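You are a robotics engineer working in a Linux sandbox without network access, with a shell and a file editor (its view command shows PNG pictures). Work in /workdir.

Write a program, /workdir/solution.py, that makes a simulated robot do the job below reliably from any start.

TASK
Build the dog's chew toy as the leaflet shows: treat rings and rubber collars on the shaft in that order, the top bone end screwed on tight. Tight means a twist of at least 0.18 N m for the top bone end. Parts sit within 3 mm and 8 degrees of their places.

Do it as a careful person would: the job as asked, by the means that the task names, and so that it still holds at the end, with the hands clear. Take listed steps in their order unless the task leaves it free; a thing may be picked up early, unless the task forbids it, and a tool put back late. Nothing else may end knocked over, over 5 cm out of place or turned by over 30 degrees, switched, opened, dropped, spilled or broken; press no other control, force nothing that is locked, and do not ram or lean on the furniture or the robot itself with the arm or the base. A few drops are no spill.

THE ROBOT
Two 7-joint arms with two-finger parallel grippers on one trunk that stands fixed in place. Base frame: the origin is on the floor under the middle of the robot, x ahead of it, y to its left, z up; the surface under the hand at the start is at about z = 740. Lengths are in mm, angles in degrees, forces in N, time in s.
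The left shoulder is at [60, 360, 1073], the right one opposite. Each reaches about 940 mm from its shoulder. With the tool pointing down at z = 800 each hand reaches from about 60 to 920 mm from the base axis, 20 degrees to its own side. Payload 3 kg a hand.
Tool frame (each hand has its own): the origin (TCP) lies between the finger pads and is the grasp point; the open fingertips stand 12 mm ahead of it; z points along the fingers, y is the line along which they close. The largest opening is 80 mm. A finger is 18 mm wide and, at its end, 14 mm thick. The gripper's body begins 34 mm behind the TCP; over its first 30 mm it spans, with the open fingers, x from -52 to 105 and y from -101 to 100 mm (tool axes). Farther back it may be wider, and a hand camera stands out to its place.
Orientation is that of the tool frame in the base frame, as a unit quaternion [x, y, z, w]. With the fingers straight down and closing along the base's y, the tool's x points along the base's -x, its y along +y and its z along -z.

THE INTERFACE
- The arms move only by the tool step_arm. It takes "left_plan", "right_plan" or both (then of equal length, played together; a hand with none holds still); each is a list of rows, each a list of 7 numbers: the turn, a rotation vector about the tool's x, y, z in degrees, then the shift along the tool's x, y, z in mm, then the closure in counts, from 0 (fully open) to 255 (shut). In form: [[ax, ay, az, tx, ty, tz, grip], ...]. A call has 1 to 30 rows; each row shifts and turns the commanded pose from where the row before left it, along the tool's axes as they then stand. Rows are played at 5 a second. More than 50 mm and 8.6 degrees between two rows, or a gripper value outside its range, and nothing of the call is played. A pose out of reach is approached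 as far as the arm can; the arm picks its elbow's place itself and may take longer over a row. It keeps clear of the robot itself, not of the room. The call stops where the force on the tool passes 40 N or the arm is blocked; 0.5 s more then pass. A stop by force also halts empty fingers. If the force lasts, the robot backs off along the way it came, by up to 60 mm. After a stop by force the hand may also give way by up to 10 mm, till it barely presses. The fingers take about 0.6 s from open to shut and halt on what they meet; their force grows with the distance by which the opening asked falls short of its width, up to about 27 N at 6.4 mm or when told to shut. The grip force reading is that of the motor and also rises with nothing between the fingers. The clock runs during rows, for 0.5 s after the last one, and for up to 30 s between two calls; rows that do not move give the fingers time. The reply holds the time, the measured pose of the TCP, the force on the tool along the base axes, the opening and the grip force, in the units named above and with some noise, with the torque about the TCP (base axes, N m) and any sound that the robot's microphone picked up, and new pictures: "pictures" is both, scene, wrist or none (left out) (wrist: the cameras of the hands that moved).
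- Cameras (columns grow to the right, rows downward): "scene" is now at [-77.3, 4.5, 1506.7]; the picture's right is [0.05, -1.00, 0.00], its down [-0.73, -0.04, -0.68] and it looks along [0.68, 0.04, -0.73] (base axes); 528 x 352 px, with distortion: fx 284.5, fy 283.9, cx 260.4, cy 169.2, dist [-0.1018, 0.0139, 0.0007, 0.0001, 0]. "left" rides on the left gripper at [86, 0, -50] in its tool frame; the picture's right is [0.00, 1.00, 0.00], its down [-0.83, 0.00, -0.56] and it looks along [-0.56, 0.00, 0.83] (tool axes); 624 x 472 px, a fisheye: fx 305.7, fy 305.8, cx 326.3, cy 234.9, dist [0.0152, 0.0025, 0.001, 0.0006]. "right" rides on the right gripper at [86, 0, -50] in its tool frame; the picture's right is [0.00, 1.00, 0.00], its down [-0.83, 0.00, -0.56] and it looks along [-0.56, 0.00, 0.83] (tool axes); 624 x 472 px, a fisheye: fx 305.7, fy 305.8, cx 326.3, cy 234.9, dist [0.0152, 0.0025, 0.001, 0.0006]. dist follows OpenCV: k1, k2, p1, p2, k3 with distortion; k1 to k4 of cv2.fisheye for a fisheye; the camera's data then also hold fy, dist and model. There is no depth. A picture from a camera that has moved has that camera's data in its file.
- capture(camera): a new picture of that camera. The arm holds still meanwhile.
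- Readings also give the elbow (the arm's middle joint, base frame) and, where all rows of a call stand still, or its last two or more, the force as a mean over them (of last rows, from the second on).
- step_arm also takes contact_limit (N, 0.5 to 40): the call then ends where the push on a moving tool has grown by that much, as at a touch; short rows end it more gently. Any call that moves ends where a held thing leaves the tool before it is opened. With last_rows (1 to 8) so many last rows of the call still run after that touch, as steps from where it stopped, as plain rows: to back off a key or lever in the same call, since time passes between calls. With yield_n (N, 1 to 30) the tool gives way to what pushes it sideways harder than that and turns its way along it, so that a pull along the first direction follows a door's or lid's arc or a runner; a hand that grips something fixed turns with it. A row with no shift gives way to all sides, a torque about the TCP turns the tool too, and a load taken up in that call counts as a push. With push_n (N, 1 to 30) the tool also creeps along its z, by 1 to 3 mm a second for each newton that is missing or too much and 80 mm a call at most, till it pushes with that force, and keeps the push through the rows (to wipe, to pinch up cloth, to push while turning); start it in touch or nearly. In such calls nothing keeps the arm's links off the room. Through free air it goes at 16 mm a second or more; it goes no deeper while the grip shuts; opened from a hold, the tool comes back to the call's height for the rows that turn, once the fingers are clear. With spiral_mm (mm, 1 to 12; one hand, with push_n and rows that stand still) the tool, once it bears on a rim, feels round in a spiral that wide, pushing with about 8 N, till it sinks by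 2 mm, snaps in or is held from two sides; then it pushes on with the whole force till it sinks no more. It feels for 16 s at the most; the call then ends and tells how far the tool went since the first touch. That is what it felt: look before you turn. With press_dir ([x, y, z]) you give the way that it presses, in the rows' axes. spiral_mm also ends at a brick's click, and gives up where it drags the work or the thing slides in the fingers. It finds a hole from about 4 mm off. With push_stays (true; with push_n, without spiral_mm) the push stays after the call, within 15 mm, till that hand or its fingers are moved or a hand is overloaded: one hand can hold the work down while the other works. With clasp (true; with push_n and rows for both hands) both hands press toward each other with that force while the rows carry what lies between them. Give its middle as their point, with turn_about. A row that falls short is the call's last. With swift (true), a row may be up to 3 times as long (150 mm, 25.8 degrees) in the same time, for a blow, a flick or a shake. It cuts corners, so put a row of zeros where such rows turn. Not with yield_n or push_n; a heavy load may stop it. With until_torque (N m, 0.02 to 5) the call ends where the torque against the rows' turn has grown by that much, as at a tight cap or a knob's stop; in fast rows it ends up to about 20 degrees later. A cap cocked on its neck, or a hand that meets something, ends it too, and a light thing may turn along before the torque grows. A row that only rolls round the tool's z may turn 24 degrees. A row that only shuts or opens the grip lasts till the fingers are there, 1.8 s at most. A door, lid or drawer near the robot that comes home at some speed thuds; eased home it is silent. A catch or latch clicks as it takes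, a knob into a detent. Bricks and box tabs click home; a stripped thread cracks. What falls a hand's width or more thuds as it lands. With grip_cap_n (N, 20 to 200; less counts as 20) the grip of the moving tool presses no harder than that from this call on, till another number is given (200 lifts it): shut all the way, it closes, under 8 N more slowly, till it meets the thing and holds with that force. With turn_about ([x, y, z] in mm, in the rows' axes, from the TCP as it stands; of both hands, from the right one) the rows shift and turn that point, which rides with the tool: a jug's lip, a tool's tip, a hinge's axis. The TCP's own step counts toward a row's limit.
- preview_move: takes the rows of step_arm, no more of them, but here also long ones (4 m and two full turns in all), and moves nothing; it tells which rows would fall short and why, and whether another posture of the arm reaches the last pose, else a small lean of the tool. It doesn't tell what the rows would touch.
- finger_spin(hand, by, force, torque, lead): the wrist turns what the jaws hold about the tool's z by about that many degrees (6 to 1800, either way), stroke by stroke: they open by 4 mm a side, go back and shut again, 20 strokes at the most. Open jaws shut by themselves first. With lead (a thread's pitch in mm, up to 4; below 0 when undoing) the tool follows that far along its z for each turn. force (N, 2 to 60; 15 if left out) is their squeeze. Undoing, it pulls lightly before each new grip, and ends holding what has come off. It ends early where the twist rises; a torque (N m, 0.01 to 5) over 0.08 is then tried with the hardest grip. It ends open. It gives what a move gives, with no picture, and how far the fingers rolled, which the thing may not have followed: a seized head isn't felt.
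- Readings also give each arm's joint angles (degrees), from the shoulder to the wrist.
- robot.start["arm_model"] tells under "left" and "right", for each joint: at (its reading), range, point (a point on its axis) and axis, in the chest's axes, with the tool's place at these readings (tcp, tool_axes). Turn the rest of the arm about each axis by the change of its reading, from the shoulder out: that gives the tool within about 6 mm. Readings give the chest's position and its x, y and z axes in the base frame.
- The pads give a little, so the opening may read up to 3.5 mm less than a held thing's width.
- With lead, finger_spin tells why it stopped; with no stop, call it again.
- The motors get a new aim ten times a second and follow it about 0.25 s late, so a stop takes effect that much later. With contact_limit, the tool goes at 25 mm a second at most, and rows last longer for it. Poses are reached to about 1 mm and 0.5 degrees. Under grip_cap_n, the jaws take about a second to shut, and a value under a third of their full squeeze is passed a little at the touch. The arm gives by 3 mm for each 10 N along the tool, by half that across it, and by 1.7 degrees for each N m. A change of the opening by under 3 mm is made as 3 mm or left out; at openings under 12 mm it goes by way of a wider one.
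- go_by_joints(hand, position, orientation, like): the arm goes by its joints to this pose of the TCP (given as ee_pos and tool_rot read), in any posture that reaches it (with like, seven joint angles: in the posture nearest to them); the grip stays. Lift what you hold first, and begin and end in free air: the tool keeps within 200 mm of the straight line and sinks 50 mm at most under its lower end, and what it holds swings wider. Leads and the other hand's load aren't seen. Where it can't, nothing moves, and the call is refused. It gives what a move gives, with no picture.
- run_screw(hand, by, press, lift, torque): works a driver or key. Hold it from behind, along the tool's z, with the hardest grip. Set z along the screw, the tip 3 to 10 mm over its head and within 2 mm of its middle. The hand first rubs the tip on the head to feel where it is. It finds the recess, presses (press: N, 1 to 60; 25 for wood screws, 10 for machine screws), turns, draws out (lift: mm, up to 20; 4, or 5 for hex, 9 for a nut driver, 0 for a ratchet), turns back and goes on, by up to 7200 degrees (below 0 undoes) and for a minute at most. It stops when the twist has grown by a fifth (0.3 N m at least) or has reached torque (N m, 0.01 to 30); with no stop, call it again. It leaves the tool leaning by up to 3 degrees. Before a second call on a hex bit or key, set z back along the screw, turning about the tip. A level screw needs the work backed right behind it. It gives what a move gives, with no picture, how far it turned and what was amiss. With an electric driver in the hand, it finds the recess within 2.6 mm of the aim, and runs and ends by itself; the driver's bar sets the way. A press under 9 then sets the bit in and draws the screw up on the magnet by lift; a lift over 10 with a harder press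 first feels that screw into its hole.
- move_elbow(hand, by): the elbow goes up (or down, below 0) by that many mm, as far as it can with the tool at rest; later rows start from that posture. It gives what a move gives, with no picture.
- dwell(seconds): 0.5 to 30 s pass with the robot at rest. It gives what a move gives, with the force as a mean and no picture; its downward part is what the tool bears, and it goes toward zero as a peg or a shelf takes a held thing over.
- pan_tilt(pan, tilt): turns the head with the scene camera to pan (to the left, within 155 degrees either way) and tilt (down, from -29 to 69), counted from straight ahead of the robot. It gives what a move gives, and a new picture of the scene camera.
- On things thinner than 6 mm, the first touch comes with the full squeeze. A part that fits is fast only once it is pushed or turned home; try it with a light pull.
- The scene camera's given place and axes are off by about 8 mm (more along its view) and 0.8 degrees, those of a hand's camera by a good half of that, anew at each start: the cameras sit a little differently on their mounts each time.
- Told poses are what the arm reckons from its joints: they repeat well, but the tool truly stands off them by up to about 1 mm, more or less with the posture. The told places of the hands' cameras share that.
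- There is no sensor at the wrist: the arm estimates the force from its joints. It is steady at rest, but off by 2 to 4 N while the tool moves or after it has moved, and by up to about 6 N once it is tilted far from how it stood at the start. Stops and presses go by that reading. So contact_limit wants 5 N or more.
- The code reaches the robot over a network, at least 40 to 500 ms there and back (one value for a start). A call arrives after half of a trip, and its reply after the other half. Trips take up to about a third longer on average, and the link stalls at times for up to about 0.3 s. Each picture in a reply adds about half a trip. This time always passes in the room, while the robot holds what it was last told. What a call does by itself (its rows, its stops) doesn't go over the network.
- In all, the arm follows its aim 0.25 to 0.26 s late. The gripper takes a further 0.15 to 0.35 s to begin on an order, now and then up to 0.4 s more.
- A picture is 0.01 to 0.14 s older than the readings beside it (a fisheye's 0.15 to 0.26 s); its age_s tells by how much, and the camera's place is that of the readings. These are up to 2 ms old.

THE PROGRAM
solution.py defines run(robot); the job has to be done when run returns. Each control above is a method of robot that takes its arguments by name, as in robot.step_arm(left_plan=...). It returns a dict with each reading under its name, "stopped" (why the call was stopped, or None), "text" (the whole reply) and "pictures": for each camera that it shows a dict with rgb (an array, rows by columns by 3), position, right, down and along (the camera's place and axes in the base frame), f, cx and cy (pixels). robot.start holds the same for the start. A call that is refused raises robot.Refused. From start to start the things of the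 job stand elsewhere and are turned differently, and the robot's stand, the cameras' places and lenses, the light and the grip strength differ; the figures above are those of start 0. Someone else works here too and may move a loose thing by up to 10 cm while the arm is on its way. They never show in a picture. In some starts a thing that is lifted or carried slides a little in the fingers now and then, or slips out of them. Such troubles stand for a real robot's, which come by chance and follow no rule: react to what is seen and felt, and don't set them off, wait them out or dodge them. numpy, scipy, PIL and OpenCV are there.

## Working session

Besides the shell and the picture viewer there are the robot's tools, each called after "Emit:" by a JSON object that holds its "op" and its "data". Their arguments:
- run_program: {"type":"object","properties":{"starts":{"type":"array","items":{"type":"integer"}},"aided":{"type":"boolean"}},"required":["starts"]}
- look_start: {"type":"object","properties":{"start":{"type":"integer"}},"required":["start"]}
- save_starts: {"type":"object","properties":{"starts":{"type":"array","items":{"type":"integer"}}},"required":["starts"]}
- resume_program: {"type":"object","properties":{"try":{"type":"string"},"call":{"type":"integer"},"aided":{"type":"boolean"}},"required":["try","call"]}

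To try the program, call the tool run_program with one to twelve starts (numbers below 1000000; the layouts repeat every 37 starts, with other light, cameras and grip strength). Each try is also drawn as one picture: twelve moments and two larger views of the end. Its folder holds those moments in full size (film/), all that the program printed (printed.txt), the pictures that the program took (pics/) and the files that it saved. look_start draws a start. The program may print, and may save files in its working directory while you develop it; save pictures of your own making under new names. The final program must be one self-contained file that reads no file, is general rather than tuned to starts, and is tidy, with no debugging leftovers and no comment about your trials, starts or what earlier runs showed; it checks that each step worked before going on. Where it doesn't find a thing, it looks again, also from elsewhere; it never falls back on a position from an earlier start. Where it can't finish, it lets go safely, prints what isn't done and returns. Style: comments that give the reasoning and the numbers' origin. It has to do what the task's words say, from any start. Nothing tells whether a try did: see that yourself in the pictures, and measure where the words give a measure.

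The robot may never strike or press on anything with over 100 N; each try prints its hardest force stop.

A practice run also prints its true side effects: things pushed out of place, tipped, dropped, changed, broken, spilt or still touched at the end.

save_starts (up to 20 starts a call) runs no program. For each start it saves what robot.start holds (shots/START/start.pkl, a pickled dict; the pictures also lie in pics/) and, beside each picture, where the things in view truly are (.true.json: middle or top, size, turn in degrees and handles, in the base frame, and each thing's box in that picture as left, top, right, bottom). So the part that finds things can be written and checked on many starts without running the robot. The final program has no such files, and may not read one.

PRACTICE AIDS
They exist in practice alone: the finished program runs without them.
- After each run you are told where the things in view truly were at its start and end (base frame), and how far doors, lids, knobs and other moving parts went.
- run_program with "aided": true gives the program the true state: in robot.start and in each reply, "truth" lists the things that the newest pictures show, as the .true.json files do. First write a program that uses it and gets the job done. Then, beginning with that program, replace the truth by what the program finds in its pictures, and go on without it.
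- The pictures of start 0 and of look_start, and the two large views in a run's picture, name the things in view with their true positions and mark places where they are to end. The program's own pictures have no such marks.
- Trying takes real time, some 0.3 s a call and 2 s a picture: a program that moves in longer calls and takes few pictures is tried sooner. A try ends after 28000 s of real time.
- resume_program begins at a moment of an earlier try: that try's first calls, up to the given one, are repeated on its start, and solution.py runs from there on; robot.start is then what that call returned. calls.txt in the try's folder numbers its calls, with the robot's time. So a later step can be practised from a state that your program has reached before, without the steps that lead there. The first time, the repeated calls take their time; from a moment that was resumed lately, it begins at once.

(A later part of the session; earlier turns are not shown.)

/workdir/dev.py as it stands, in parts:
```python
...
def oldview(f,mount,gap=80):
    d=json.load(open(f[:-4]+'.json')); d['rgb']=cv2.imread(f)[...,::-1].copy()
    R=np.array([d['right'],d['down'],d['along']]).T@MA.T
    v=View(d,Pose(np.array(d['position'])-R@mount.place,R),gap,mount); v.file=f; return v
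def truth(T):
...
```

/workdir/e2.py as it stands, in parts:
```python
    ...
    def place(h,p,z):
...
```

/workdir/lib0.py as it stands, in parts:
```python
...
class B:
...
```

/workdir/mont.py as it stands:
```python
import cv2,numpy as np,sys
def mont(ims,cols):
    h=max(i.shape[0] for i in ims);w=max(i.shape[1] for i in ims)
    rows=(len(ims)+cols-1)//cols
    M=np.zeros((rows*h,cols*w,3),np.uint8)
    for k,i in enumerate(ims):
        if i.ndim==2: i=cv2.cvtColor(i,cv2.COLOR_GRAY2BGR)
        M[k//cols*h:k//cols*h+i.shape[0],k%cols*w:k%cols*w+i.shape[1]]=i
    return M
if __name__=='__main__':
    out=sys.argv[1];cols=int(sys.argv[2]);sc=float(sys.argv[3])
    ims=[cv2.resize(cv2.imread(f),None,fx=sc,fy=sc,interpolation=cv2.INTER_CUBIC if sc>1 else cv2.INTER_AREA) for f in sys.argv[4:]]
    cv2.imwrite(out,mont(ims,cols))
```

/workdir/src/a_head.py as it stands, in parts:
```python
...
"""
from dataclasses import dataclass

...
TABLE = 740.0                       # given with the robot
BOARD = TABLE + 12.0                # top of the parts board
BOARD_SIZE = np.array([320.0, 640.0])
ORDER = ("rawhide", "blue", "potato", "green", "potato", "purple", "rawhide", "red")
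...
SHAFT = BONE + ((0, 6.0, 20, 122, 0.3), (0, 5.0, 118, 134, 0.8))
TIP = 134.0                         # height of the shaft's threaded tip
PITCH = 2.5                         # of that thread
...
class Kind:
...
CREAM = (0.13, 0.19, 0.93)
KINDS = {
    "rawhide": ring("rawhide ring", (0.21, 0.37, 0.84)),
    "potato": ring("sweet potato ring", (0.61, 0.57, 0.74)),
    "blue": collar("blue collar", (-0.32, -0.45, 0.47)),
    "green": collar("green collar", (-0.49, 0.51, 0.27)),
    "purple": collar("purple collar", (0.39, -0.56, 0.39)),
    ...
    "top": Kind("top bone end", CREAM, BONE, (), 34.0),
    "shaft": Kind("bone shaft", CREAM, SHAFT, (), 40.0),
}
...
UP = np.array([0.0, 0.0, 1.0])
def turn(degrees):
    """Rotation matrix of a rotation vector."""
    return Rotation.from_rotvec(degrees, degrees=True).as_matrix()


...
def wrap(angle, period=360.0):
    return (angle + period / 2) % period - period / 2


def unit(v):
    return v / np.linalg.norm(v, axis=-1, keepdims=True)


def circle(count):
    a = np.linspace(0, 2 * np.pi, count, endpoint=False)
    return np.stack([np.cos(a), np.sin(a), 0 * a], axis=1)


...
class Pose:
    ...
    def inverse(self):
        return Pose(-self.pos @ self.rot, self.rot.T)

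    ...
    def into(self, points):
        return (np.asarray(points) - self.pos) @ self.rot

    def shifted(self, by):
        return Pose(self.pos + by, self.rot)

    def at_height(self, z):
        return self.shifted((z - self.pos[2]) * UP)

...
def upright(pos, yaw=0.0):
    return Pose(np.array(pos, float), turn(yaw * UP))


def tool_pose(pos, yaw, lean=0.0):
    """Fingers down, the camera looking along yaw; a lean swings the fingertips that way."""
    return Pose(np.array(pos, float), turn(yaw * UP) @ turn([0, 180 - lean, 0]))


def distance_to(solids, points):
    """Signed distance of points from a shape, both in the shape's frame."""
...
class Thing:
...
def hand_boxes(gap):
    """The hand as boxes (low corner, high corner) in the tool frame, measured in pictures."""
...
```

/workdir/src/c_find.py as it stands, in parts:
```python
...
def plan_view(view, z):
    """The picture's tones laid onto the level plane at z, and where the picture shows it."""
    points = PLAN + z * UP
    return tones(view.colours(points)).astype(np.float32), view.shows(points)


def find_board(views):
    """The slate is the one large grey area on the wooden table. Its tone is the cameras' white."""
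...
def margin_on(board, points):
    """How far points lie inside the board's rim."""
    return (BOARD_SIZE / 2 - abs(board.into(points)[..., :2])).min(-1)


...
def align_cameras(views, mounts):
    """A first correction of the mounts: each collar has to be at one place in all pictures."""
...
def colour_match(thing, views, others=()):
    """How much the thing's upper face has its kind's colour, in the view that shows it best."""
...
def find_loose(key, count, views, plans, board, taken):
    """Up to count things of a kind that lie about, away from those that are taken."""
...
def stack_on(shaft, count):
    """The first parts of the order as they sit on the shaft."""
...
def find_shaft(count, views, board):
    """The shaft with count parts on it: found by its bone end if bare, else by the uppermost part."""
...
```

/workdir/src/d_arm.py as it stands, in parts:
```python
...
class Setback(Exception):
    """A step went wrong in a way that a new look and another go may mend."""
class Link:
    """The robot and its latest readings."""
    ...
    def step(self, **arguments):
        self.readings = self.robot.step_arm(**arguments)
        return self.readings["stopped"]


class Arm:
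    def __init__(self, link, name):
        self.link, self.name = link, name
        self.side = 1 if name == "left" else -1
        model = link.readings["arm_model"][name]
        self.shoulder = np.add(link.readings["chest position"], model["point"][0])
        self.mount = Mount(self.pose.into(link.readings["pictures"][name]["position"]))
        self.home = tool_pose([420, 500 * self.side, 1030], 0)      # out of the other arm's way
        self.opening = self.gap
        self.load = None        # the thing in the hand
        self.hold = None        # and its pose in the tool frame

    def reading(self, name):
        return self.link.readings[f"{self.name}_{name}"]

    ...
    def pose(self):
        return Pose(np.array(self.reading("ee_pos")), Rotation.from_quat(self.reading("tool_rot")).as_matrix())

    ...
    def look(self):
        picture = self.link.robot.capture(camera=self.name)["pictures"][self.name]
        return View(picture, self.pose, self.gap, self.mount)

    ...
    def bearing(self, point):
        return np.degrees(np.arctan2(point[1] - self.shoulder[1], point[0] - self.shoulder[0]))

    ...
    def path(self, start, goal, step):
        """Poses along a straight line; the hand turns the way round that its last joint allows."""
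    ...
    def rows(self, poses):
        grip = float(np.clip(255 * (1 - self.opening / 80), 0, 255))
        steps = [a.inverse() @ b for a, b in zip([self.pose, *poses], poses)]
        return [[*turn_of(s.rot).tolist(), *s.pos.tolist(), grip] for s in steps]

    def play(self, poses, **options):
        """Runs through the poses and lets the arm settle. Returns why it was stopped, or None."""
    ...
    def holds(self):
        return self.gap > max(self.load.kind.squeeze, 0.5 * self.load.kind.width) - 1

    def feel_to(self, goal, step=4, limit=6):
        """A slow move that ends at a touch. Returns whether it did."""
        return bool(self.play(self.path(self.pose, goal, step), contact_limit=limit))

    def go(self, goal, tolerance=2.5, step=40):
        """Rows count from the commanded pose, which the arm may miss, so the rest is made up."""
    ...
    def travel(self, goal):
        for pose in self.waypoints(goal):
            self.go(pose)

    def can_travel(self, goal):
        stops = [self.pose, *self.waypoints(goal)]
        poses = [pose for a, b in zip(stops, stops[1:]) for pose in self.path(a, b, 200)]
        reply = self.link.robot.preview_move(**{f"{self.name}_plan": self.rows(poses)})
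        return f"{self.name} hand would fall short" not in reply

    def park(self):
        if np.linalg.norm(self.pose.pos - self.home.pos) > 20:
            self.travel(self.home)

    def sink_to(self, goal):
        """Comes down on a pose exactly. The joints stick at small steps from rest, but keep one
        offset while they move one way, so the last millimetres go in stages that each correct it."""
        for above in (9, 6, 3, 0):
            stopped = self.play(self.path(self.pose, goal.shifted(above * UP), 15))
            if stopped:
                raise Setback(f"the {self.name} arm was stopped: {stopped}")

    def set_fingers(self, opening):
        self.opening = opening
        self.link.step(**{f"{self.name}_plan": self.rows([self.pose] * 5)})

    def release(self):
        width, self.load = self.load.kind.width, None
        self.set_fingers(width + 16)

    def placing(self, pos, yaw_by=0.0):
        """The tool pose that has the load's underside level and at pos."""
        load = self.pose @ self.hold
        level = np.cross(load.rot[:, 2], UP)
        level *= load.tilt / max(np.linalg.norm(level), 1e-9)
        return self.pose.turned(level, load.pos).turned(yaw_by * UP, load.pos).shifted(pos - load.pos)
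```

```bash
cd /workdir && python3 - <<'E'
s=open('src/a_head.py').read()
s=s.replace('Kind("bone shaft", CREAM, SHAFT, (), 40.0)','Kind("bone shaft", CREAM, SHAFT, (), 10.0)')
open('src/a_head.py','w').write(s)
E
cat > src/e_plan.py <<'E'


# ---------------------------------------------------------------- planning

@cache
def hand_points(gap):
    """Points all over the hand's surface, closer together than the shaft is thick."""
    points = []
    for low, high in hand_boxes(gap):
        axes = [np.linspace(a, b, int((b - a) / 9) + 2) for a, b in zip(low, high)]
        grid = np.stack(np.meshgrid(*axes), axis=-1).reshape(-1, 3)
        points.append(grid[(np.isclose(grid, low) | np.isclose(grid, high)).any(axis=1)])
    return np.concatenate(points)


def clearance(arm, tool, gap, things, board):
    """The room left round the hand, the wrist and the forearm.

    Hands come straight down, so where the lowest pose is clear the way to it is clear too.
    """
    hand = tool.out(hand_points(gap))
    if (hand[:, 2] < np.where(margin_on(board, hand) > -3, BOARD, TABLE) + 0.5).any():
        return 0.0
    wrist = arm.wrist(tool)
    forearm = unit(arm.shoulder - wrist)
    across = unit(np.cross(tool.rot[:, 2], forearm))
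    balls = np.array([*(tool.out([0, 0, -z]) for z in (145, 175, 210, 245)),
                      *(wrist + a * forearm + b * across for a in (0, 50, 100, 160) for b in (-70, 0, 70))])
    points = np.r_[hand, balls]
    radii = np.r_[np.zeros(len(hand)), np.full(len(balls), 50.0)]
    # The leaflet and its twin stand 20 mm or more behind the board and lean back by 22 degrees.
    wall = BOARD_SIZE[0] / 2 + 20 + np.minimum(0.4 * (points[:, 2] - TABLE), 70)
    least = (wall - board.into(points)[:, 0] - radii).min()
    for thing in things:
        top = thing.pose.pos[2] + thing.height
        near = (points[:, 2] - radii < top + 30) & (np.hypot(*(points - thing.pose.pos)[:, :2].T) - radii < 80)
        if near.any():
            room = (distance_to(thing.kind.solids, thing.pose.into(points[near])) - radii[near]).min()
            least = min(least, room - 5 * (top > BOARD + 30))       # a touch would topple the toy
    return least


@dataclass(frozen=True, eq=False)
class Grip:
    pose: Pose          # of the tool, in the thing's frame
    gap: float          # on the way in; 0 for shut fingertips pressed on top of the thing
    cost: float         # 0 for a square grip, along the thing's axis


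@cache
def grips(key):
    """Ways to take hold of a kind. Leaning ones reach farther and get past the shaft."""
    kind, found = KINDS[key], []
    gap = kind.width + 14
    # The fingertips, 12 mm ahead of the TCP, stay 1.5 mm over whatever is under the gripped piece.
    floor, height, yaws, rolls = 0, 13.5, range(0, 360, 10), (0,)
    if key == "top":        # across the waist, and high enough to clear the collar under it later
        height, yaws, rolls = 18.5, (0, 180), (0, -5, 5, -10, 10)
    if key == "shaft":      # by its thread, which stands out even from the full stack
        floor = TIP - 11
    for lean in (0, 10, 16, 22, 28, 33, -10, -18, -26, -34):
        for roll in rolls:
            tilt = tool_pose([0, 0, 0], 0, lean) @ Pose(np.zeros(3), turn([roll, 0, 0]))
            tips = hand_points(gap)[hand_points(gap)[:, 2] > 0]
            z = max(height, floor + 1.5 - tilt.out(tips)[:, 2].min())
            cost = 30 * bool(lean or roll) + abs(lean) + 3 * abs(roll) + 10 * (lean < 0)
            found += [Grip(upright(z * UP, yaw) @ tilt, gap, cost) for yaw in yaws]
    for lean in (0, 10, 16, 22, 28) if key != "shaft" else ():
        tilt = tool_pose([0, 0, 0], 0, lean)
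        press = tilt.shifted(-tilt.out([9 * bool(lean), 0, 12]))
        found += [Grip(upright(kind.solids[0][3] * UP, yaw) @ press, 0, 55 + lean) for yaw in range(0, 360, 20)]
    return found


def best_grip(arm, thing, others, board, limit=150, presses=False):
    """The cheapest clear grip within the arm's reach and under the limit, as (cost, grip), or None."""
    options = []
    for grip in grips(thing.key):
        if grip.cost < limit and (grip.gap or presses and thing.pose.tilt < 5) and (thing, grip) not in arm.refused:
            tool = thing.pose @ grip.pose
            if arm.reaches(tool):
                options.append((grip.cost + 0.03 * abs(wrap(tool.yaw - arm.bearing(tool.pos))), grip, tool))
    best = None
    for cost, grip, tool in sorted(options, key=lambda option: option[0]):
        if cost >= limit:
            break
        room = clearance(arm, tool, grip.gap, others, board)
        cost += 1.5 * max(0, 12 - room) + 10 * max(0, 5 - room)
        if room > 2 and cost < limit:
            limit, best = cost, (cost, grip)
    return best


def easy_to_take(thing, takers, others, board):
    """Whether a taker can grip the thing squarely, even if it ends up a little farther off."""
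    return any(best_grip(arm, Thing(thing.key, thing.pose.shifted(12 * unit(thing.pose.pos - arm.shoulder) * [1, 1, 0])),
                         others, board, limit=8) for arm in takers)


def free_spot(arm, thing, grip, takers, others, board):
    """A pose on the board in which the arm can set a thing down for a taker, or None."""
    spots = board.out([[x, y, 0] for x in range(-115, 100, 20) for y in range(-270, 271, 20)])

    def cost(spot):
        crowding = sum(max(0, (150 if t.key == "shaft" else 90) - np.hypot(*(t.pose.pos - spot)[:2])) for t in others)
        return 6 * crowding + np.linalg.norm(spot - thing.pose.pos)

    leaning_back = grip.pose.rot[2, 0] > 0.05
    for spot in sorted(spots, key=cost):
        if any(distance_to(t.kind.solids, t.pose.into(spot + 8 * UP)) < (60 if thing.key == "top" else 40) for t in others):
            continue
        for aside in (0, 30, -30, 60, -60, 90, -90):
            placed = Thing(thing.key, upright(spot, arm.bearing(spot) + aside + 180 * leaning_back - grip.pose.yaw))
            tool = placed.pose @ grip.pose
            if arm.reaches(tool.shifted(10 * unit(spot - arm.shoulder))) and clearance(arm, tool, grip.gap, others, board) > 10:
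                if easy_to_take(placed, takers, others, board):
                    return placed.pose
                break
    return None


def slides(arm, thing, grip, others, board):
    """The thing at each place, nearest first, to which the arm can slide it in a straight line."""
    rim = thing.pose.out(np.concatenate([radius * circle(16) + [x, 0, 8] for x, radius, *_ in thing.kind.solids[:3]]))
    ways = circle(16)
    for distance in range(15, 181, 15):
        still_open = []
        for way in ways:
            moved = Thing(thing.key, thing.pose.shifted(distance * way))
            tool = moved.pose @ grip.pose
            if (arm.reaches(tool) and margin_on(board, moved.pose.pos) > min(40, margin_on(board, thing.pose.pos))
                    and all(distance_to(t.kind.solids, t.pose.into(rim + distance * way)).min() > 6 for t in others)
                    and clearance(arm, tool, grip.gap, others, board) > 2):
                still_open.append(way)
                yield moved
        ways = still_open


def station(arm, shaft, board):
    """The hand's pose over the shaft, or None if out of reach. The camera should see both lobes
    of the bone end, and the dark board behind the tip."""
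    options = []
    for aside in range(-90, 91, 10):
        yaw = arm.bearing(shaft.pose.pos) + aside
        behind = upright(shaft.pose.pos, yaw).out([125, 0, 0])
        cost = (0.1 * abs(aside) + 10 * np.cos(np.radians(yaw - shaft.pose.yaw)) ** 2
                + 0.5 * np.clip(20 - margin_on(board, behind), 0, 60))
        options.append((cost, yaw))
    for _, yaw in sorted(options):
        low = tool_pose(shaft.pose.out((TIP - 30) * UP), yaw)
        if arm.reaches(low) and arm.reaches(low.shifted(155 * UP)) and clearance(arm, low, 66, [], board) > 3:
            return low.shifted(90 * UP)
    return None
E
sed -i 's/^from dataclasses import dataclass$/from dataclasses import dataclass\nfrom functools import cache/' src/a_head.py
sed -i 's/^        self.hold = None        # and its pose in the tool frame/&\n        self.refused = set()    # grips, with their things, that the joints turned out not to allow/' src/d_arm.py
cat > src/f_job.py <<'E'


# ---------------------------------------------------------------- the job

EASY = 72           # a grip that costs more is cramped enough to move the toy out of its way
SEAT = 122.0        # height of the top bone end's underside when it is screwed home
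STARTING_ANGLE = 19.0   # the thread binds this far past four turns, so the two ends then line up
TIGHT = 0.65        # N m as read: the 0.18 asked for, with the reading's 0.1 friction and 0.1 noise thrice


class Job:
    def __init__(self, robot):
        self.link = Link(robot)
        self.arms = [Arm(self.link, name) for name in ("right", "left")]
        self.board = self.shaft = self.place = None
        self.loose = []
        self.count = 0          # rings and collars on the shaft
        self.top = None         # the top bone end, once its thread has taken
        self.tight = False

    @property
    def stack(self):
        return stack_on(self.shaft, self.count)

    def other(self, arm):
        return self.arms[arm is self.arms[0]]

    def around(self, thing, shaft=None):
        """Everything on the table but this thing."""
        shaft = shaft or self.shaft
        toy = [shaft, *stack_on(shaft, self.count)] if thing.key != "shaft" else []
        return [t for t in self.loose if t is not thing] + toy

    def takers(self, shaft=None):
        return [arm for arm in self.arms if station(arm, shaft or self.shaft, self.board)]

    def bring(self, arm, pose):
        self.other(arm).park()
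        arm.travel(pose)

    # ------------------------------------------------------------ looking

    def survey(self, attempt):
        """Pictures of the board from three sides with each hand; later attempts stand elsewhere."""
        views = []
        dx, dy, dz = ((0, 0, 0), (-70, 60, 60), (30, -50, 30))[attempt % 3]
        for arm in self.arms:
            for x, y, yaw, lean in ((690, 110, 60, 0), (680, 270, -90, 0), (600, 200, 0, 8)):
                self.bring(arm, tool_pose([x + dx, (y + dy) * arm.side, 1005 + dz], yaw * arm.side, lean))
                views.append(arm.look())
        return views

    def locate(self, views):
        """Finds the shaft, what is on it, and the parts still lying about. True if that is all."""
        shaft = find_shaft(self.count, views, self.board)
        if self.count < len(ORDER):
            grown = find_shaft(self.count + 1, views, self.board) if self.shaft else None
            if grown and self.is_seated(grown, self.count, views):
                shaft, self.count = grown, self.count + 1
        if not shaft:
            return False
        self.shaft, self.loose = shaft, []
        plans = [(tone - view.mount.white, seen) for view in views for tone, seen in [plan_view(view, BOARD + 12)]]
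        wanted = [*ORDER[self.count:], "top"]
        for key in dict.fromkeys(wanted):
            self.loose += find_loose(key, wanted.count(key), views, plans, self.board, [shaft, *self.stack, *self.loose])
        return len(self.loose) == len(wanted)

    def is_seated(self, shaft, index, views):
        """Whether the part with this place in the order sits on the shaft at its own height."""
        *below, part = stack_on(shaft, index + 1)
        seat = part.pose
        quality = fit([part], views, [1, 1, 0.3, 0.5, 0.5, 1], [shaft, *below], (4, 3, 2.5))[0]
        return (quality > 0.5 and np.linalg.norm(part.pose.pos - seat.pos) < 2.5
                and colour_match(part, views, [shaft]) > 0.15)

    def look_around(self):
        for attempt in range(3):
            views = self.survey(attempt)
            if self.board is None:
                self.calibrate(views)
            if self.board is not None and self.locate(views):
                return
        if self.board is None or self.shaft is None:
            raise Setback("the board with the shaft is not to be seen")

    def calibrate(self, views):
        """Corrects the cameras' mounts so that all pictures agree on where the parts lie."""
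        board = find_board(views)
        if board is None:
            return
        mounts = [arm.mount for arm in self.arms]
        align_cameras(views, mounts)
        self.board = find_board(views) or board
        self.locate(views)
        things = [t for t in (self.shaft, *self.loose) if t and t.pose.tilt < 3]
        if things:
            fit(things, views, LYING, self.loose, (4, 3, 2.5, 2.5, 2.5), mounts)

    def confirm(self, thing, view, others):
        """Corrects a thing's pose from close by."""
        slack = LYING if thing.pose.tilt < 3 else TILTED / 3
        for reaches in ((6, 4, 3, 2.5, 2.5), (24, 16, 10, 6, 4, 3, 2.5, 2.5)):
            seen = Thing(thing.key, thing.pose)
            if fit([seen], [view], slack, others, reaches)[0] > 0.6:
                thing.pose = seen.pose
                return
        raise Setback(f"the {thing.kind.name} is not where it was")

    def confirm_hold(self, arm, view):
        """Corrects the load's pose in the hand, in which it may have slid."""
        for slack, reaches in (([0.7] * 3 + [2] * 3, (6, 4, 3, 2.5, 2.5)), ([5] * 3 + [12] * 3, (30, 20, 14, 10, 6, 4, 3, 2.5, 2.5))):
            arm.load.pose = view.tool @ arm.hold
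            if fit([arm.load], [view], slack, (), reaches)[0] > 0.5:
                arm.hold = view.tool.inverse() @ arm.load.pose
                return
        raise Setback(f"the {arm.load.kind.name} does not sit right in the hand")

    # ------------------------------------------------------------ picking up and setting down

    def choose(self, things, shaft=None, limit=150):
        """The cheapest way to get at one of the things, as (cost, arm, thing, grip), or None."""
        takers, options = self.takers(shaft), []
        for thing in things if takers else ():
            for arm in self.arms:
                found = best_grip(arm, thing, self.around(thing, shaft), self.board, limit, presses=True)
                if found:
                    cost, grip = found
                    handover = arm not in takers and not grip.cost
                    options.append((cost + 30 * handover + 0.002 * abs(thing.pose.pos[1] - arm.shoulder[1]), arm, thing, grip))
        return min(options, key=lambda option: option[0], default=None)

    def approach(self, arm, thing, grip):
        """Goes over a thing and has a close look at it. False if the arm cannot take this grip."""
        self.other(arm).park()
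        if not arm.can_travel(thing.pose @ grip.pose):
            arm.refused.add((thing, grip))
            return False
        arm.opening = grip.gap or 50
        arm.travel((thing.pose @ grip.pose).shifted(70 * UP))
        self.confirm(thing, arm.look(), self.around(thing) + self.stack)
        return True

    def take(self, arm, thing, grip):
        tool = thing.pose @ grip.pose
        arm.go(tool.shifted(30 * UP))
        if arm.feel_to(tool.shifted(10 * UP), limit=7):
            raise Setback(f"the fingers met something on the way down to the {thing.kind.name}")
        arm.sink_to(tool)
        arm.set_fingers(thing.kind.squeeze)
        # The jaws bring the thing to their middle, and turn a bone end square to them.
        hold = arm.pose.inverse() @ thing.pose
        middle = hold.out((thing.height - 5) * UP)
        if thing.key == "top":
            hold = hold.turned(-wrap(hold.yaw, 180) * UP, middle)
        arm.load, arm.hold = thing, hold.shifted([0, -middle[1], 0])
        if not arm.holds() or arm.gap > thing.kind.width + 3:
            arm.load = None
            arm.set_fingers(grip.gap)
            raise Setback(f"the fingers missed the {thing.kind.name}")
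        self.loose = [t for t in self.loose if t is not thing]

    def set_down(self, arm, pose):
        """Lowers the load, which is over this pose, till the board bears it, and lets go."""
        thing, tool = arm.load, pose @ arm.hold.inverse()
        arm.feel_to(tool.shifted(4 * UP)) or arm.feel_to(tool.shifted(-1 * UP), step=1.2, limit=5)
        landed = arm.pose @ arm.hold
        thing.pose = upright([*landed.pos[:2], pose.pos[2]], landed.yaw)
        arm.release()
        arm.go(arm.pose.shifted(45 * UP))

    def set_aside(self, arm, grip):
        thing = arm.load
        spot = free_spot(arm, thing, grip, self.takers() or self.arms, self.around(thing), self.board)
        if spot is None:
            raise Setback(f"there is no room to set the {thing.kind.name} down")
        arm.travel((spot @ arm.hold.inverse()).shifted(25 * UP))
        self.set_down(arm, spot)
        self.loose.append(thing)

    def drag(self, arm, thing, grip):
        """Draws a part that no grip gets at over the board: rubber pads hold better than slate."""
        others = self.around(thing)
        goal = next((moved for moved in slides(arm, thing, grip, others, self.board)
                     if any(best_grip(a, Thing(moved.key, moved.pose.shifted([10, 0, 0])), others, self.board, limit=48)
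                            for a in self.arms)), None)
        if goal is None:
            arm.refused.add((thing, grip))
            return
        tool = thing.pose @ grip.pose
        arm.opening = 0
        arm.go(tool.shifted(8 * UP))
        arm.feel_to(tool.shifted(-2 * UP), step=1.2, limit=5)
        start = arm.pose
        arm.play(arm.path(start, start.shifted(goal.pose.pos - thing.pose.pos), 6), push_n=5,
                 press_dir=(-UP @ start.rot).tolist())
        thing.pose = thing.pose.shifted((arm.pose.pos - start.pos) * [1, 1, 0])
        arm.go(arm.pose.shifted(45 * UP))

    def move_toy(self, things):
        """Slides the shaft, held by its tip just clear of the board, to where the work is easy."""
        for arm in sorted(self.arms, key=lambda arm: abs(arm.shoulder[1] - self.shaft.pose.pos[1])):
            found = best_grip(arm, self.shaft, self.loose, self.board)
            goal = found and next((moved for moved in slides(arm, self.shaft, found[1], self.loose, self.board)
                                   if self.choose(things, moved, EASY - 8)), None)
            if goal and self.approach(arm, self.shaft, found[1]):
                self.take(arm, self.shaft, found[1])
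                arm.go(arm.pose.shifted(4 * UP), tolerance=1.5)
                arm.go((goal.pose @ arm.hold.inverse()).shifted(4 * UP), tolerance=1.5, step=8)
                self.set_down(arm, goal.pose)
                return True
        return False

    def fetch(self, key):
        """Returns an arm that reaches the shaft and holds such a part squarely. A part that has to
        be taken at a lean, or by the other arm, is first put where that can be done."""
        for _ in range(12):
            things = [t for t in self.loose if t.key == key]
            if not things:
                raise Setback(f"no {KINDS[key].name} is to be seen")
            choice = self.choose(things)
            if (not choice or choice[0] > EASY) and self.move_toy(things):
                continue
            if not choice:
                break
            _, arm, thing, grip = choice
            if not self.approach(arm, thing, grip):
                continue
            if not grip.gap:
                self.drag(arm, thing, grip)
                continue
            self.take(arm, thing, grip)
            if not grip.cost and arm in self.takers():
                return arm
            self.set_aside(arm, grip)
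        raise Setback(f"no hand gets at the {KINDS[key].name}")

    # ------------------------------------------------------------ rings and collars

    def aim(self, arm, over):
        """Looks at the load and the shaft in one picture, so that the camera's errors cancel, and
        brings the load's underside to 4 mm over the tip."""
        arm.travel(over)
        view = arm.look()
        self.confirm_hold(arm, view)
        self.confirm(self.shaft, view, [*self.stack, arm.load])

    def thread(self, arm):
        """Puts the ring or collar in the hand on the shaft."""
        part = arm.load
        for nudge in (0, 0, 1.3, -1.3, 2.4, -2.4):      # along the line of sight, where aim is worst
            over = station(arm, self.shaft, self.board)
            if over is None:
                raise Setback("the shaft is out of reach")
            self.aim(arm, over)
            tip = self.shaft.pose.out(TIP * UP) + nudge * over.rot[:, 0]
            arm.sink_to(arm.placing(tip + 4 * UP))
            if arm.feel_to(arm.placing(tip - 5 * UP), step=1.5, limit=5):
                continue
            # Down to its seat, or till the palm, 34 mm behind the TCP, is 5 mm from the tip.
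            seat = stack_on(self.shaft, self.count + 1)[-1].pose.pos
            low = arm.placing(seat + 2 * UP)
            arm.feel_to(low.at_height(max(low.pos[2], tip[2] - 29)), step=3, limit=6)
            arm.release()
            arm.go(arm.pose.at_height(over.pos[2]), step=20)
            view = arm.look()
            self.confirm(self.shaft, view, stack_on(self.shaft, self.count + 1))
            if not self.is_seated(self.shaft, self.count, [view]):
                raise Setback(f"the {part.kind.name} is not on its seat")
            self.count += 1
            return
        raise Setback(f"the {part.kind.name} does not go over the tip")

    # ------------------------------------------------------------ the top bone end

    def twist(self, arm, degrees, **options):
        """Turns the hand clockwise, seen from above, about the load's axis."""
        start, axis = arm.pose, (arm.pose @ arm.hold).pos
        count = int(abs(degrees) / 8) + 1
        return arm.play([start.turned(-degrees * k / count * UP, axis) for k in range(1, count + 1)], **options)

    def start_thread(self, arm):
        """Sets the top on the tip and gives it its first turn; it sinks only if the thread takes."""
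        top = arm.load
        for nudge in (0, 0, 1.2, -1.2):
            over = station(arm, self.shaft, self.board)
            if over is None:
                raise Setback("the shaft is out of reach")
            # From higher up the camera sees the tip past the near lobe.
            over = over.shifted(65 * UP)
            over = over.turned((wrap(self.shaft.pose.yaw + STARTING_ANGLE - over.yaw + 90, 180) - 90) * UP * 0, over.pos)
            want = self.shaft.pose.yaw + STARTING_ANGLE
            winding = 55 + wrap(arm.winding(tool_pose(over.pos, want)) - 55, 180)
            self.aim(arm, over.turned((winding - arm.winding(over)) * UP, over.pos))
            tip = self.shaft.pose.out(TIP * UP) + nudge * arm.pose.rot[:, 0]
            yaw_by = wrap(self.shaft.pose.yaw + STARTING_ANGLE - (arm.pose @ arm.hold).yaw, 180)
            arm.sink_to(arm.placing(tip + 4 * UP, yaw_by))
            arm.feel_to(arm.placing(tip - 4 * UP), step=1.2, limit=5)
            arm.play([arm.pose] * 3, push_n=6)
            before, stroke = arm.pose.pos[2], arm.winding(arm.pose) + 140
            self.twist(arm, stroke, push_n=6)
            sunk = before - arm.pose.pos[2]
            depth = tip[2] - (arm.pose @ arm.hold).pos[2]
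            if sunk > 0.6 * PITCH * stroke / 360 and depth > 1.5 or depth > 3.5:
                self.top = top
                return
            self.twist(arm, -stroke, push_n=3)
        raise Setback("the top's thread does not take")

    def see_base(self, view, others):
        """Finds how the lower bone end is turned under the top, whatever it was before."""
        axis = [*self.top.pose.pos[:2], self.shaft.pose.pos[2]]
        tries = []
        for yaw in self.shaft.pose.yaw + np.arange(0, 180, 15):
            shaft = Thing("shaft", upright(axis, yaw))
            quality = fit([shaft], [view], LYING / [4, 4, 1, 1, 1, 1], [*stack_on(shaft, self.count), *others], (8, 5, 3, 2.5))[0]
            tries.append((quality, shaft))
            if quality > 0.8:
                break
        quality, shaft = max(tries, key=lambda t: t[0])
        if quality < 0.5:
            raise Setback("the lower bone end is not under the top")
        self.shaft = shaft

    def grip_top(self, arm):
        """Takes the top on the shaft by its waist, with the wrist wound back for half a turn."""
        top = self.top
        grip = grips("top")[0]
        tool = top.pose @ grip.pose
        tool = tool.turned((70 + wrap(arm.winding(tool) - 70, 180) - arm.winding(tool)) * UP, tool.pos)
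        arm.opening = 60
        self.bring(arm, tool.shifted(42 * UP))
        view = arm.look()
        quality = fit([top], [view], [3, 3, 0.6, 0.3, 0.3, 8], self.stack, (16, 10, 6, 4, 3, 2.5, 2.5))[0]
        if quality < 0.5:
            raise Setback("the top is not on the shaft")
        self.see_base(view, [top])
        flip = upright([0, 0, 0], 180 * (abs(wrap((top.pose @ grip.pose).yaw - arm.pose.yaw)) > 90))
        top.pose = upright(top.pose.pos, top.pose.yaw) @ flip
        self.take(arm, top, grip)

    def screw(self, arm):
        """Half a turn at a time, pressing lightly, till the top is home and takes the shaft along."""
        for _ in range(14):
            if arm.load:
                self.top.pose = arm.pose @ arm.hold
                arm.release()
                arm.go(arm.pose.shifted(42 * UP), step=20)
            self.grip_top(arm)
            if self.top.pose.pos[2] - self.shaft.pose.pos[2] > SEAT + 1.2 * PITCH:
                self.twist(arm, 180, push_n=6)
                continue
            for _ in range(3):
                yaw = self.shaft.pose.yaw
                self.twist(arm, 60, push_n=6)
                self.top.pose = arm.pose @ arm.hold
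                self.see_base(arm.look(), [self.top])
                if wrap(yaw - self.shaft.pose.yaw, 180) > 15:
                    return
        raise Setback("the top does not come home")

    def carry_toy(self, arm, pos, yaw_by, lift):
        """Moves the toy, which hangs from the top in the hand, slowly and this high over pos."""
        height = (arm.pose @ arm.hold).pos[2] - self.shaft.pose.pos[2]
        return arm.placing(pos + (SEAT + lift) * UP, yaw_by)

    def tighten(self, arm):
        """The board's friction holds less than the twist asked for, and no hand fits on the lower
        end while it stands. So the toy is raised, and the other hand pinches a lobe from below."""
        helper = self.other(arm)
        spot = np.array([self.board.pos[0] - 60, 0, BOARD])
        yaw_by = arm.winding(tool_pose(spot, 90 * helper.side)) + arm.bearing(spot) - arm.winding(arm.pose) - arm.bearing(arm.pose.pos)
        yaw_by += wrap(90 - self.shaft.pose.yaw - yaw_by, 180)
        yaw = self.shaft.pose.yaw + yaw_by
        arm.go(arm.placing([*self.top.pose.pos[:2], BOARD + SEAT + 4]), tolerance=1.5, step=5)
        arm.go(arm.placing(spot + (SEAT + 4) * UP, yaw_by), tolerance=1.5, step=15)

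        pinch = tool_pose([-28, 0, 13], 0, 60)
        facing = -90 * helper.side
        helper.opening = 62
        helper.travel(upright(spot + 60 * UP, facing) @ pinch @ upright([0, 0, -70]))
        arm.go(arm.pose.shifted(56 * UP), step=15)
        self.top.pose = arm.pose @ arm.hold
        shaft = Thing("shaft", upright(self.top.pose.pos - SEAT * UP, facing + wrap(yaw - facing, 180)))
        quality = fit([shaft], [helper.look(), arm.look()], [5, 5, 2, 1, 1, 8], [*stack_on(shaft, self.count), self.top], (20, 12, 8, 5, 3, 2.5))[0]
        if quality < 0.5:
            raise Setback("the toy does not hang where it should")
        tool = upright(shaft.pose.pos, shaft.pose.yaw) @ pinch
        helper.go(tool @ upright([0, 0, -40]))
        helper.feel_to(tool, step=5, limit=7)
        helper.set_fingers(0)
        if abs(helper.gap - 39) < 4:
            zero = arm.reading("moment")[2]
            turned = 0
            while turned < 70 and not self.tight:
                self.twist(arm, 2.5)
                self.link.step(**{f"{arm.name}_plan": arm.rows([arm.pose] * 3)})
                turned += 2.5
                self.tight = arm.reading("moment")[2] - zero > TIGHT
            self.twist(arm, -8)
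        helper.set_fingers(62)
        helper.go(helper.pose @ upright([0, 0, -70]), step=20)
        shaft_yaw = shaft.pose.yaw - (arm.pose.yaw - self.top.pose.yaw) * 0
        arm.go(arm.placing(spot + (SEAT + 4) * UP), tolerance=1.5, step=15)
        helper.park()
        self.top.pose = arm.pose @ arm.hold
        self.shaft = Thing("shaft", upright(spot + 4 * UP, shaft_yaw))
        self.see_base(arm.look(), [self.top])
        back = wrap(self.place.yaw - self.shaft.pose.yaw, 180)
        goal = arm.placing(self.place.pos + (SEAT + 4) * UP, back)
        arm.go(goal, tolerance=1.5, step=15)
        load = arm.pose @ arm.hold
        self.set_down(arm, upright(self.place.pos + SEAT * UP, load.yaw))
        self.shaft.pose = self.place

    # ------------------------------------------------------------ all of it

    def build(self):
        self.look_around()
        self.place = self.shaft.pose
        setbacks = 0
        while not self.tight:
            try:
                if self.count < len(ORDER):
                    self.thread(self.fetch(ORDER[self.count]))
                    print(f"{KINDS[ORDER[self.count - 1]].name} is on the shaft")
                else:
                    arm = self.fetch("top")
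                    self.start_thread(arm)
                    self.screw(arm)
                    self.tighten(arm)
                    break
            except Setback as setback:
                print(setback)
                setbacks += 1
                if setbacks > 3 or self.top:
                    raise
                for arm in self.arms:
                    if arm.load:
                        self.set_aside(arm, Grip(arm.hold.inverse(), arm.load.kind.width + 16, 0))
                self.look_around()
        for arm in self.arms:
            arm.park()


def run(robot):
    try:
        Job(robot).build()
    except Setback as setback:
        print("not finished:", setback)
E
cat > t4.py <<'E'
from dev import *
import pickle,time
class FakeRobot:
    def __init__(s,n): s.start=pickle.load(open(f'shots/{n}/start.pkl','rb'))
class FJ(Job):
    out=''
    def approach(s,arm,thing,grip): return True
    def take(s,arm,thing,grip):
        arm.load=thing; arm.hold=grip.pose.inverse(); s.loose=[t for t in s.loose if t is not thing]
        room=clearance(arm,thing.pose@grip.pose,grip.gap,s.around(thing),s.board)
        s.out+=(' .' if not grip.cost and thing.key!='shaft' else f' {thing.key[:3]}:{arm.name[0]}{grip.pose.tilt:.0f}')+(f'(room {room:.0f})' if room<6 else '')
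    def set_down(s,arm,pose): s.out+='>%d'%np.linalg.norm(pose.pos-arm.load.pose.pos); arm.load.pose=pose; arm.load=None
    def drag(self,arm,thing,grip):
        others=self.around(thing)
        goal = next((moved for moved in slides(arm, thing, grip, others, self.board)
                     if any(best_grip(a, Thing(moved.key, moved.pose.shifted([10, 0, 0])), others, self.board, limit=48)
                            for a in self.arms)), None)
        if goal is None: arm.refused.add((thing,grip)); self.out+=' nodrag'; return
        self.out+=f' drag {thing.key[:3]}:{arm.name[0]}{grip.pose.tilt:.0f}>%d'%np.linalg.norm(goal.pose.pos-thing.pose.pos); thing.pose=goal.pose
Arm.go=Arm.travel=lambda *a,**k:None
for n in [int(a) for a in sys.argv[1:]] or range(37):
    j=FJ(FakeRobot(n)); t0=time.time()
    J=json.load(open(f'shots/{n}/pics/000_scene.true.json'))['things']; T=truth(J); B=[t for t in J if 'board' in t['name']]
    j.board=upright([*B[0]['centre'][:2],752],B[0]['yaw']+90) if B else find_board([oldview(f'shots/{n}/pics/000_{a.name}.png',a.mount) for a in j.arms])
    j.shaft=T[0]; j.loose=T[1:]
    try:
        for k in [*ORDER,'top']: j.fetch(k).load=None; j.count=min(8,j.count+1)
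    except Setback as e: j.out+=' FAIL '+str(e)
    print(n,j.out,'%.0fs'%(time.time()-t0))
E
python3 t4.py
```

```text
0  . . . . . . . . drag top:r10>44 . 0s
1  .>142 . .>214 . . . pot:r34>120 . . raw:r10>42 . red:l10>129 . top:r22>44 . 2s
2  . . . . pot:l10>77 . . . . . 0s
3  . . . . pot:l28>94 . . . red:l16>92 . . 1s
4  . . . . . . . . drag top:l0>15 drag top:l0>15 . 0s
5  . . . . . . sha:r0>14 .(room 3) . . 3s
6  . . . .>126 . . . .>166 . red:r10>126 . . 1s
7  . . . . pot:l10>151 . . . red:r10>66 . drag top:l0>30 top:l10>47 . 1s
8  . . . . . . raw:r16>121 . sha:r0>30 red:r28>97 . . 1s
9  raw:r10>47 . . . . pot:r16>106 . . FAIL no hand gets at the rawhide ring 2s
10  . . . .(room 3) .>117 . . . . drag top:l16>59 .>21 . 0s
11  . . . . . . . . top:l10>89 . 0s
12  . . . . . . .>122 . .>33 . drag top:r16>45 .>46 . 0s
13  . . . . . . raw:r16>57 . . top:r16>58 . 1s
14  . . . . . . raw:r10>80 . . drag top:l0>30 drag top:l0>15 . 1s
15  . . . . . . . red:r10>27 . top:l10>42 . 0s
16  . . . . .>96 . .>53 . .>50 . . drag top:l0>30 .>130 . 1s
17  . . . . pot:l28>111 . . . . . 0s
18  . blu:r10>75 . . . . . raw:r22>73 . . . 0s
19  raw:r10>24 . . . . . . raw:l10>23 . . top:l10>35 . 0s
20  . . . . pot:l10>22 . . raw:r16>60 . . FAIL no hand gets at the top bone end 1s
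21  . . . . pot:l10>44 . . . red:r10>74 . drag top:r0>45 .(room 3) 1s
22  .>151 . . . . .>144 . pur:l28>95 . raw:l10>32 . red:r10>135 . . 1s
23  . . . . . . raw:r10>165 . . top:r10>45 . 0s
24  . . . . . . . red:l10>38 . . 0s
25  . . . . . . FAIL no hand gets at the rawhide ring 3s
26  . . . . . . . FAIL no hand gets at the red collar 3s
27  . blu:l10>125 . . . . . . . top:l10>58 . 0s
28  . . . gre:l10>49 . . . raw:r10>37 . red:r16>68 . . 0s
29  raw:l10>80 . . . . . . raw:r16>68 . red:r10>36 . . 0s
30  . blu:l10>147 . . . . . raw:l16>59 . red:r28>86 . . 1s
31  . . . . . . . red:l10>97 . . 0s
32  raw:r16>49 . . . . pot:l10>53 . . FAIL no hand gets at the rawhide ring 2s
33  . . . gre:l16>93 . pot:r10>45 . . raw:r34>203 . . top:r5>19 . 3s
34  . . . . . . . sha:r0>75 red:r28>107 . top:r5>44 . 1s
35  . . . . . . raw:r22(room 5)>178 . . drag top:l0>29 . 0s
36  . . . . . . . red:l10>45 . top:r11>56 . 0s
```

```bash
cd /workdir && python3 - <<'E'
s=open('src/f_job.py').read()
a=s.index("    def choose("); b=s.index("    def approach(")
s=s[:a]+'''    def choose(self, thing, shaft, limit=150):
        """The cheapest way to get at a thing with the shaft standing so, as (cost, arm, grip), or None."""
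        takers, options = self.takers(shaft), []
        for arm in self.arms if takers else ():
            found = best_grip(arm, thing, self.around(thing, shaft), self.board, limit, presses=True)
            if found:
                cost, grip = found
                handover = arm not in takers and not grip.cost
                options.append((cost + 30 * handover + 0.002 * abs(thing.pose.pos[1] - arm.shoulder[1]), arm, grip))
        return min(options, key=lambda option: option[0], default=None)

'''+s[b:]
s=s.replace('''        goal = next((moved for moved in slides(arm, thing, grip, others, self.board)
                     if any(best_grip(a, Thing(moved.key, moved.pose.shifted([10, 0, 0])), others, self.board, limit=48)
                            for a in self.arms)), None)
''','''        goal = drag_goal(arm, thing, grip, self.arms, others, self.board)
''')
s=s.replace('''    def move_toy(self, things):
        """Slides the shaft, held by its tip just clear of the board, to where the work is easy."""
''','''    def move_toy(self, thing, cost):
        """Slides the shaft, held by its tip just clear of the board, to where it is not in the way
        of a thing that now costs this much to get at. False if that is no help."""
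        others = [t for t in self.loose if t is not thing]
        unhindered = [best_grip(arm, thing, others, self.board, presses=True) for arm in self.arms]
        limit = max(min((found[0] for found in unhindered if found), default=cost) + 8, 45)
        if limit > cost - 8:
            return False
''').replace("if self.choose(things, moved, EASY - 8)), None)","if self.choose(thing, moved, limit)), None)")
s=s.replace('''            choice = self.choose(things)
            if (not choice or choice[0] > EASY) and self.move_toy(things):
                continue
            if not choice:
                break
            _, arm, thing, grip = choice
''','''            # Of two alike, the one nearer the shaft goes first: the stack will grow beside it.
            thing = min(things, key=lambda t: np.linalg.norm(t.pose.pos - self.shaft.pose.pos))
            cost, arm, grip = self.choose(thing, self.shaft) or (np.inf, None, None)
            if cost > EASY and self.move_toy(thing, cost):
                continue
            if not arm:
                break
''')
open('src/f_job.py','w').write(s)
s=open('src/e_plan.py').read()
s=s.replace('''def station(''','''def drag_goal(arm, thing, grip, arms, others, board):
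    """The nearest place to drag a thing to from which it can be gripped, squarely if possible,
    even if it ends up 10 mm off."""
    places = list(slides(arm, thing, grip, others, board))
    for limit in (8, 55):
        for moved in places:
            if all(any(best_grip(a, Thing(thing.key, moved.pose.shifted(off)), others, board, limit) for a in arms)
                   for off in 10 * circle(4)):
                return moved
    return None


def station(''')
open('src/e_plan.py','w').write(s)
s=open('t4.py').read()
a=s.index("        goal = next("); b=s.index("        if goal is None")
s=s[:a]+"        goal=drag_goal(arm,thing,grip,self.arms,others,self.board)\n"+s[b:]
open('t4.py','w').write(s)
E
python3 t4.py
```

```text
0  . . . . . . . . drag top:r10>44 . 0s
1  raw:r10>42 . .>214 . pot:r34>107 . . . . .>102 . red:l10>129 . top:r22>44 . 1s
2  . . . . pot:l10>39 . . . . . 0s
3  . . . . . . . red:l16>92 . . 0s
4  . . . . . . . . drag top:l0>44 . 0s
5  . . . . . . . . . 0s
6  . . . .>126 . . . .>166 . red:r10>126 . . 1s
7  . . . . pot:l10>62 . . . red:r10>66 . drag top:l0>60 . 1s
8  raw:r16>179 . . . . . . . sha:r0>30 red:r28>97 . . 1s
9  sha:r0>105 raw:r34>147 . . . . . . raw:r10>47 . . . 1s
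10  . . . .(room 3) .>117 . . . . drag top:l16>59 .>21 . 0s
11  . . . . . . . . top:l10>89 . 0s
12  . . . . . . .>122 . .>33 . drag top:r16>59 .>21 . 0s
13  raw:r16>154 . . . . . . . . top:r16>58 . 1s
14  raw:r10>80 . . . . . . . . drag top:l0>59 . 0s
15  . . . . . . . red:r10>27 . top:l10>42 . 0s
16  . . . . .>96 . .>53 . .>50 . . drag top:l0>45 .>138 . 1s
17  . . pot:l28>111 . . . . . . . 0s
18  . blu:r10>75 . . . . . raw:r22>73 . . . 0s
19  raw:l10>23 . . . . . . raw:r10>24 . . top:l10>35 . 0s
20  raw:r16>60 . . pot:l10>23 . . . . . . sha:r0>45 top:l34>115 . 1s
21  . . . . pot:l10>44 . . . red:r10>74 . drag top:r0>59 . 0s
22  raw:l10>32 . . . . .>144 . pur:l28>95 . .>151 . red:r10>135 . . 1s
23  raw:r10>190 . . . . . . . . top:r10>45 . 0s
24  . . . . . . . red:l10>38 . . 0s
25  . . . . . . sha:r0>30 raw:r34>111 . red:r10>41 . drag top:l10>45 . 1s
26  . . . . . . . sha:l0>119 red:l34(room 5)>162 . top:l10>40 . 2s
27  . blu:l10>125 . . . . . . . top:l10>58 . 0s
28  . . . gre:l10>49 . . . raw:r10>37 . red:r16>68 . . 0s
29  raw:r16>68 . . . . . . raw:l10>35 . red:r10>36 . . 0s
30  . blu:l10>147 . . . . . raw:l16>59 . red:r28>86 . . 1s
31  . . . . . . . red:l10>97 . . 0s
32  sha:l0>45 raw:l34>224 raw:r16>57 . . . . pot:l10>66 . . . . . 1s
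33  raw:r34>194 . . . gre:l16>93 . pot:r10>45 . . . . top:r5>19 . 0s
34  . . . . . . . sha:r0>75 red:r28>107 . top:r5>44 . 2s
35  raw:r22(room 5)>71 . . . . . . . . drag top:l0>30 . 0s
36  . . . . . . . red:l10>45 . top:r11>56 . 0s
```

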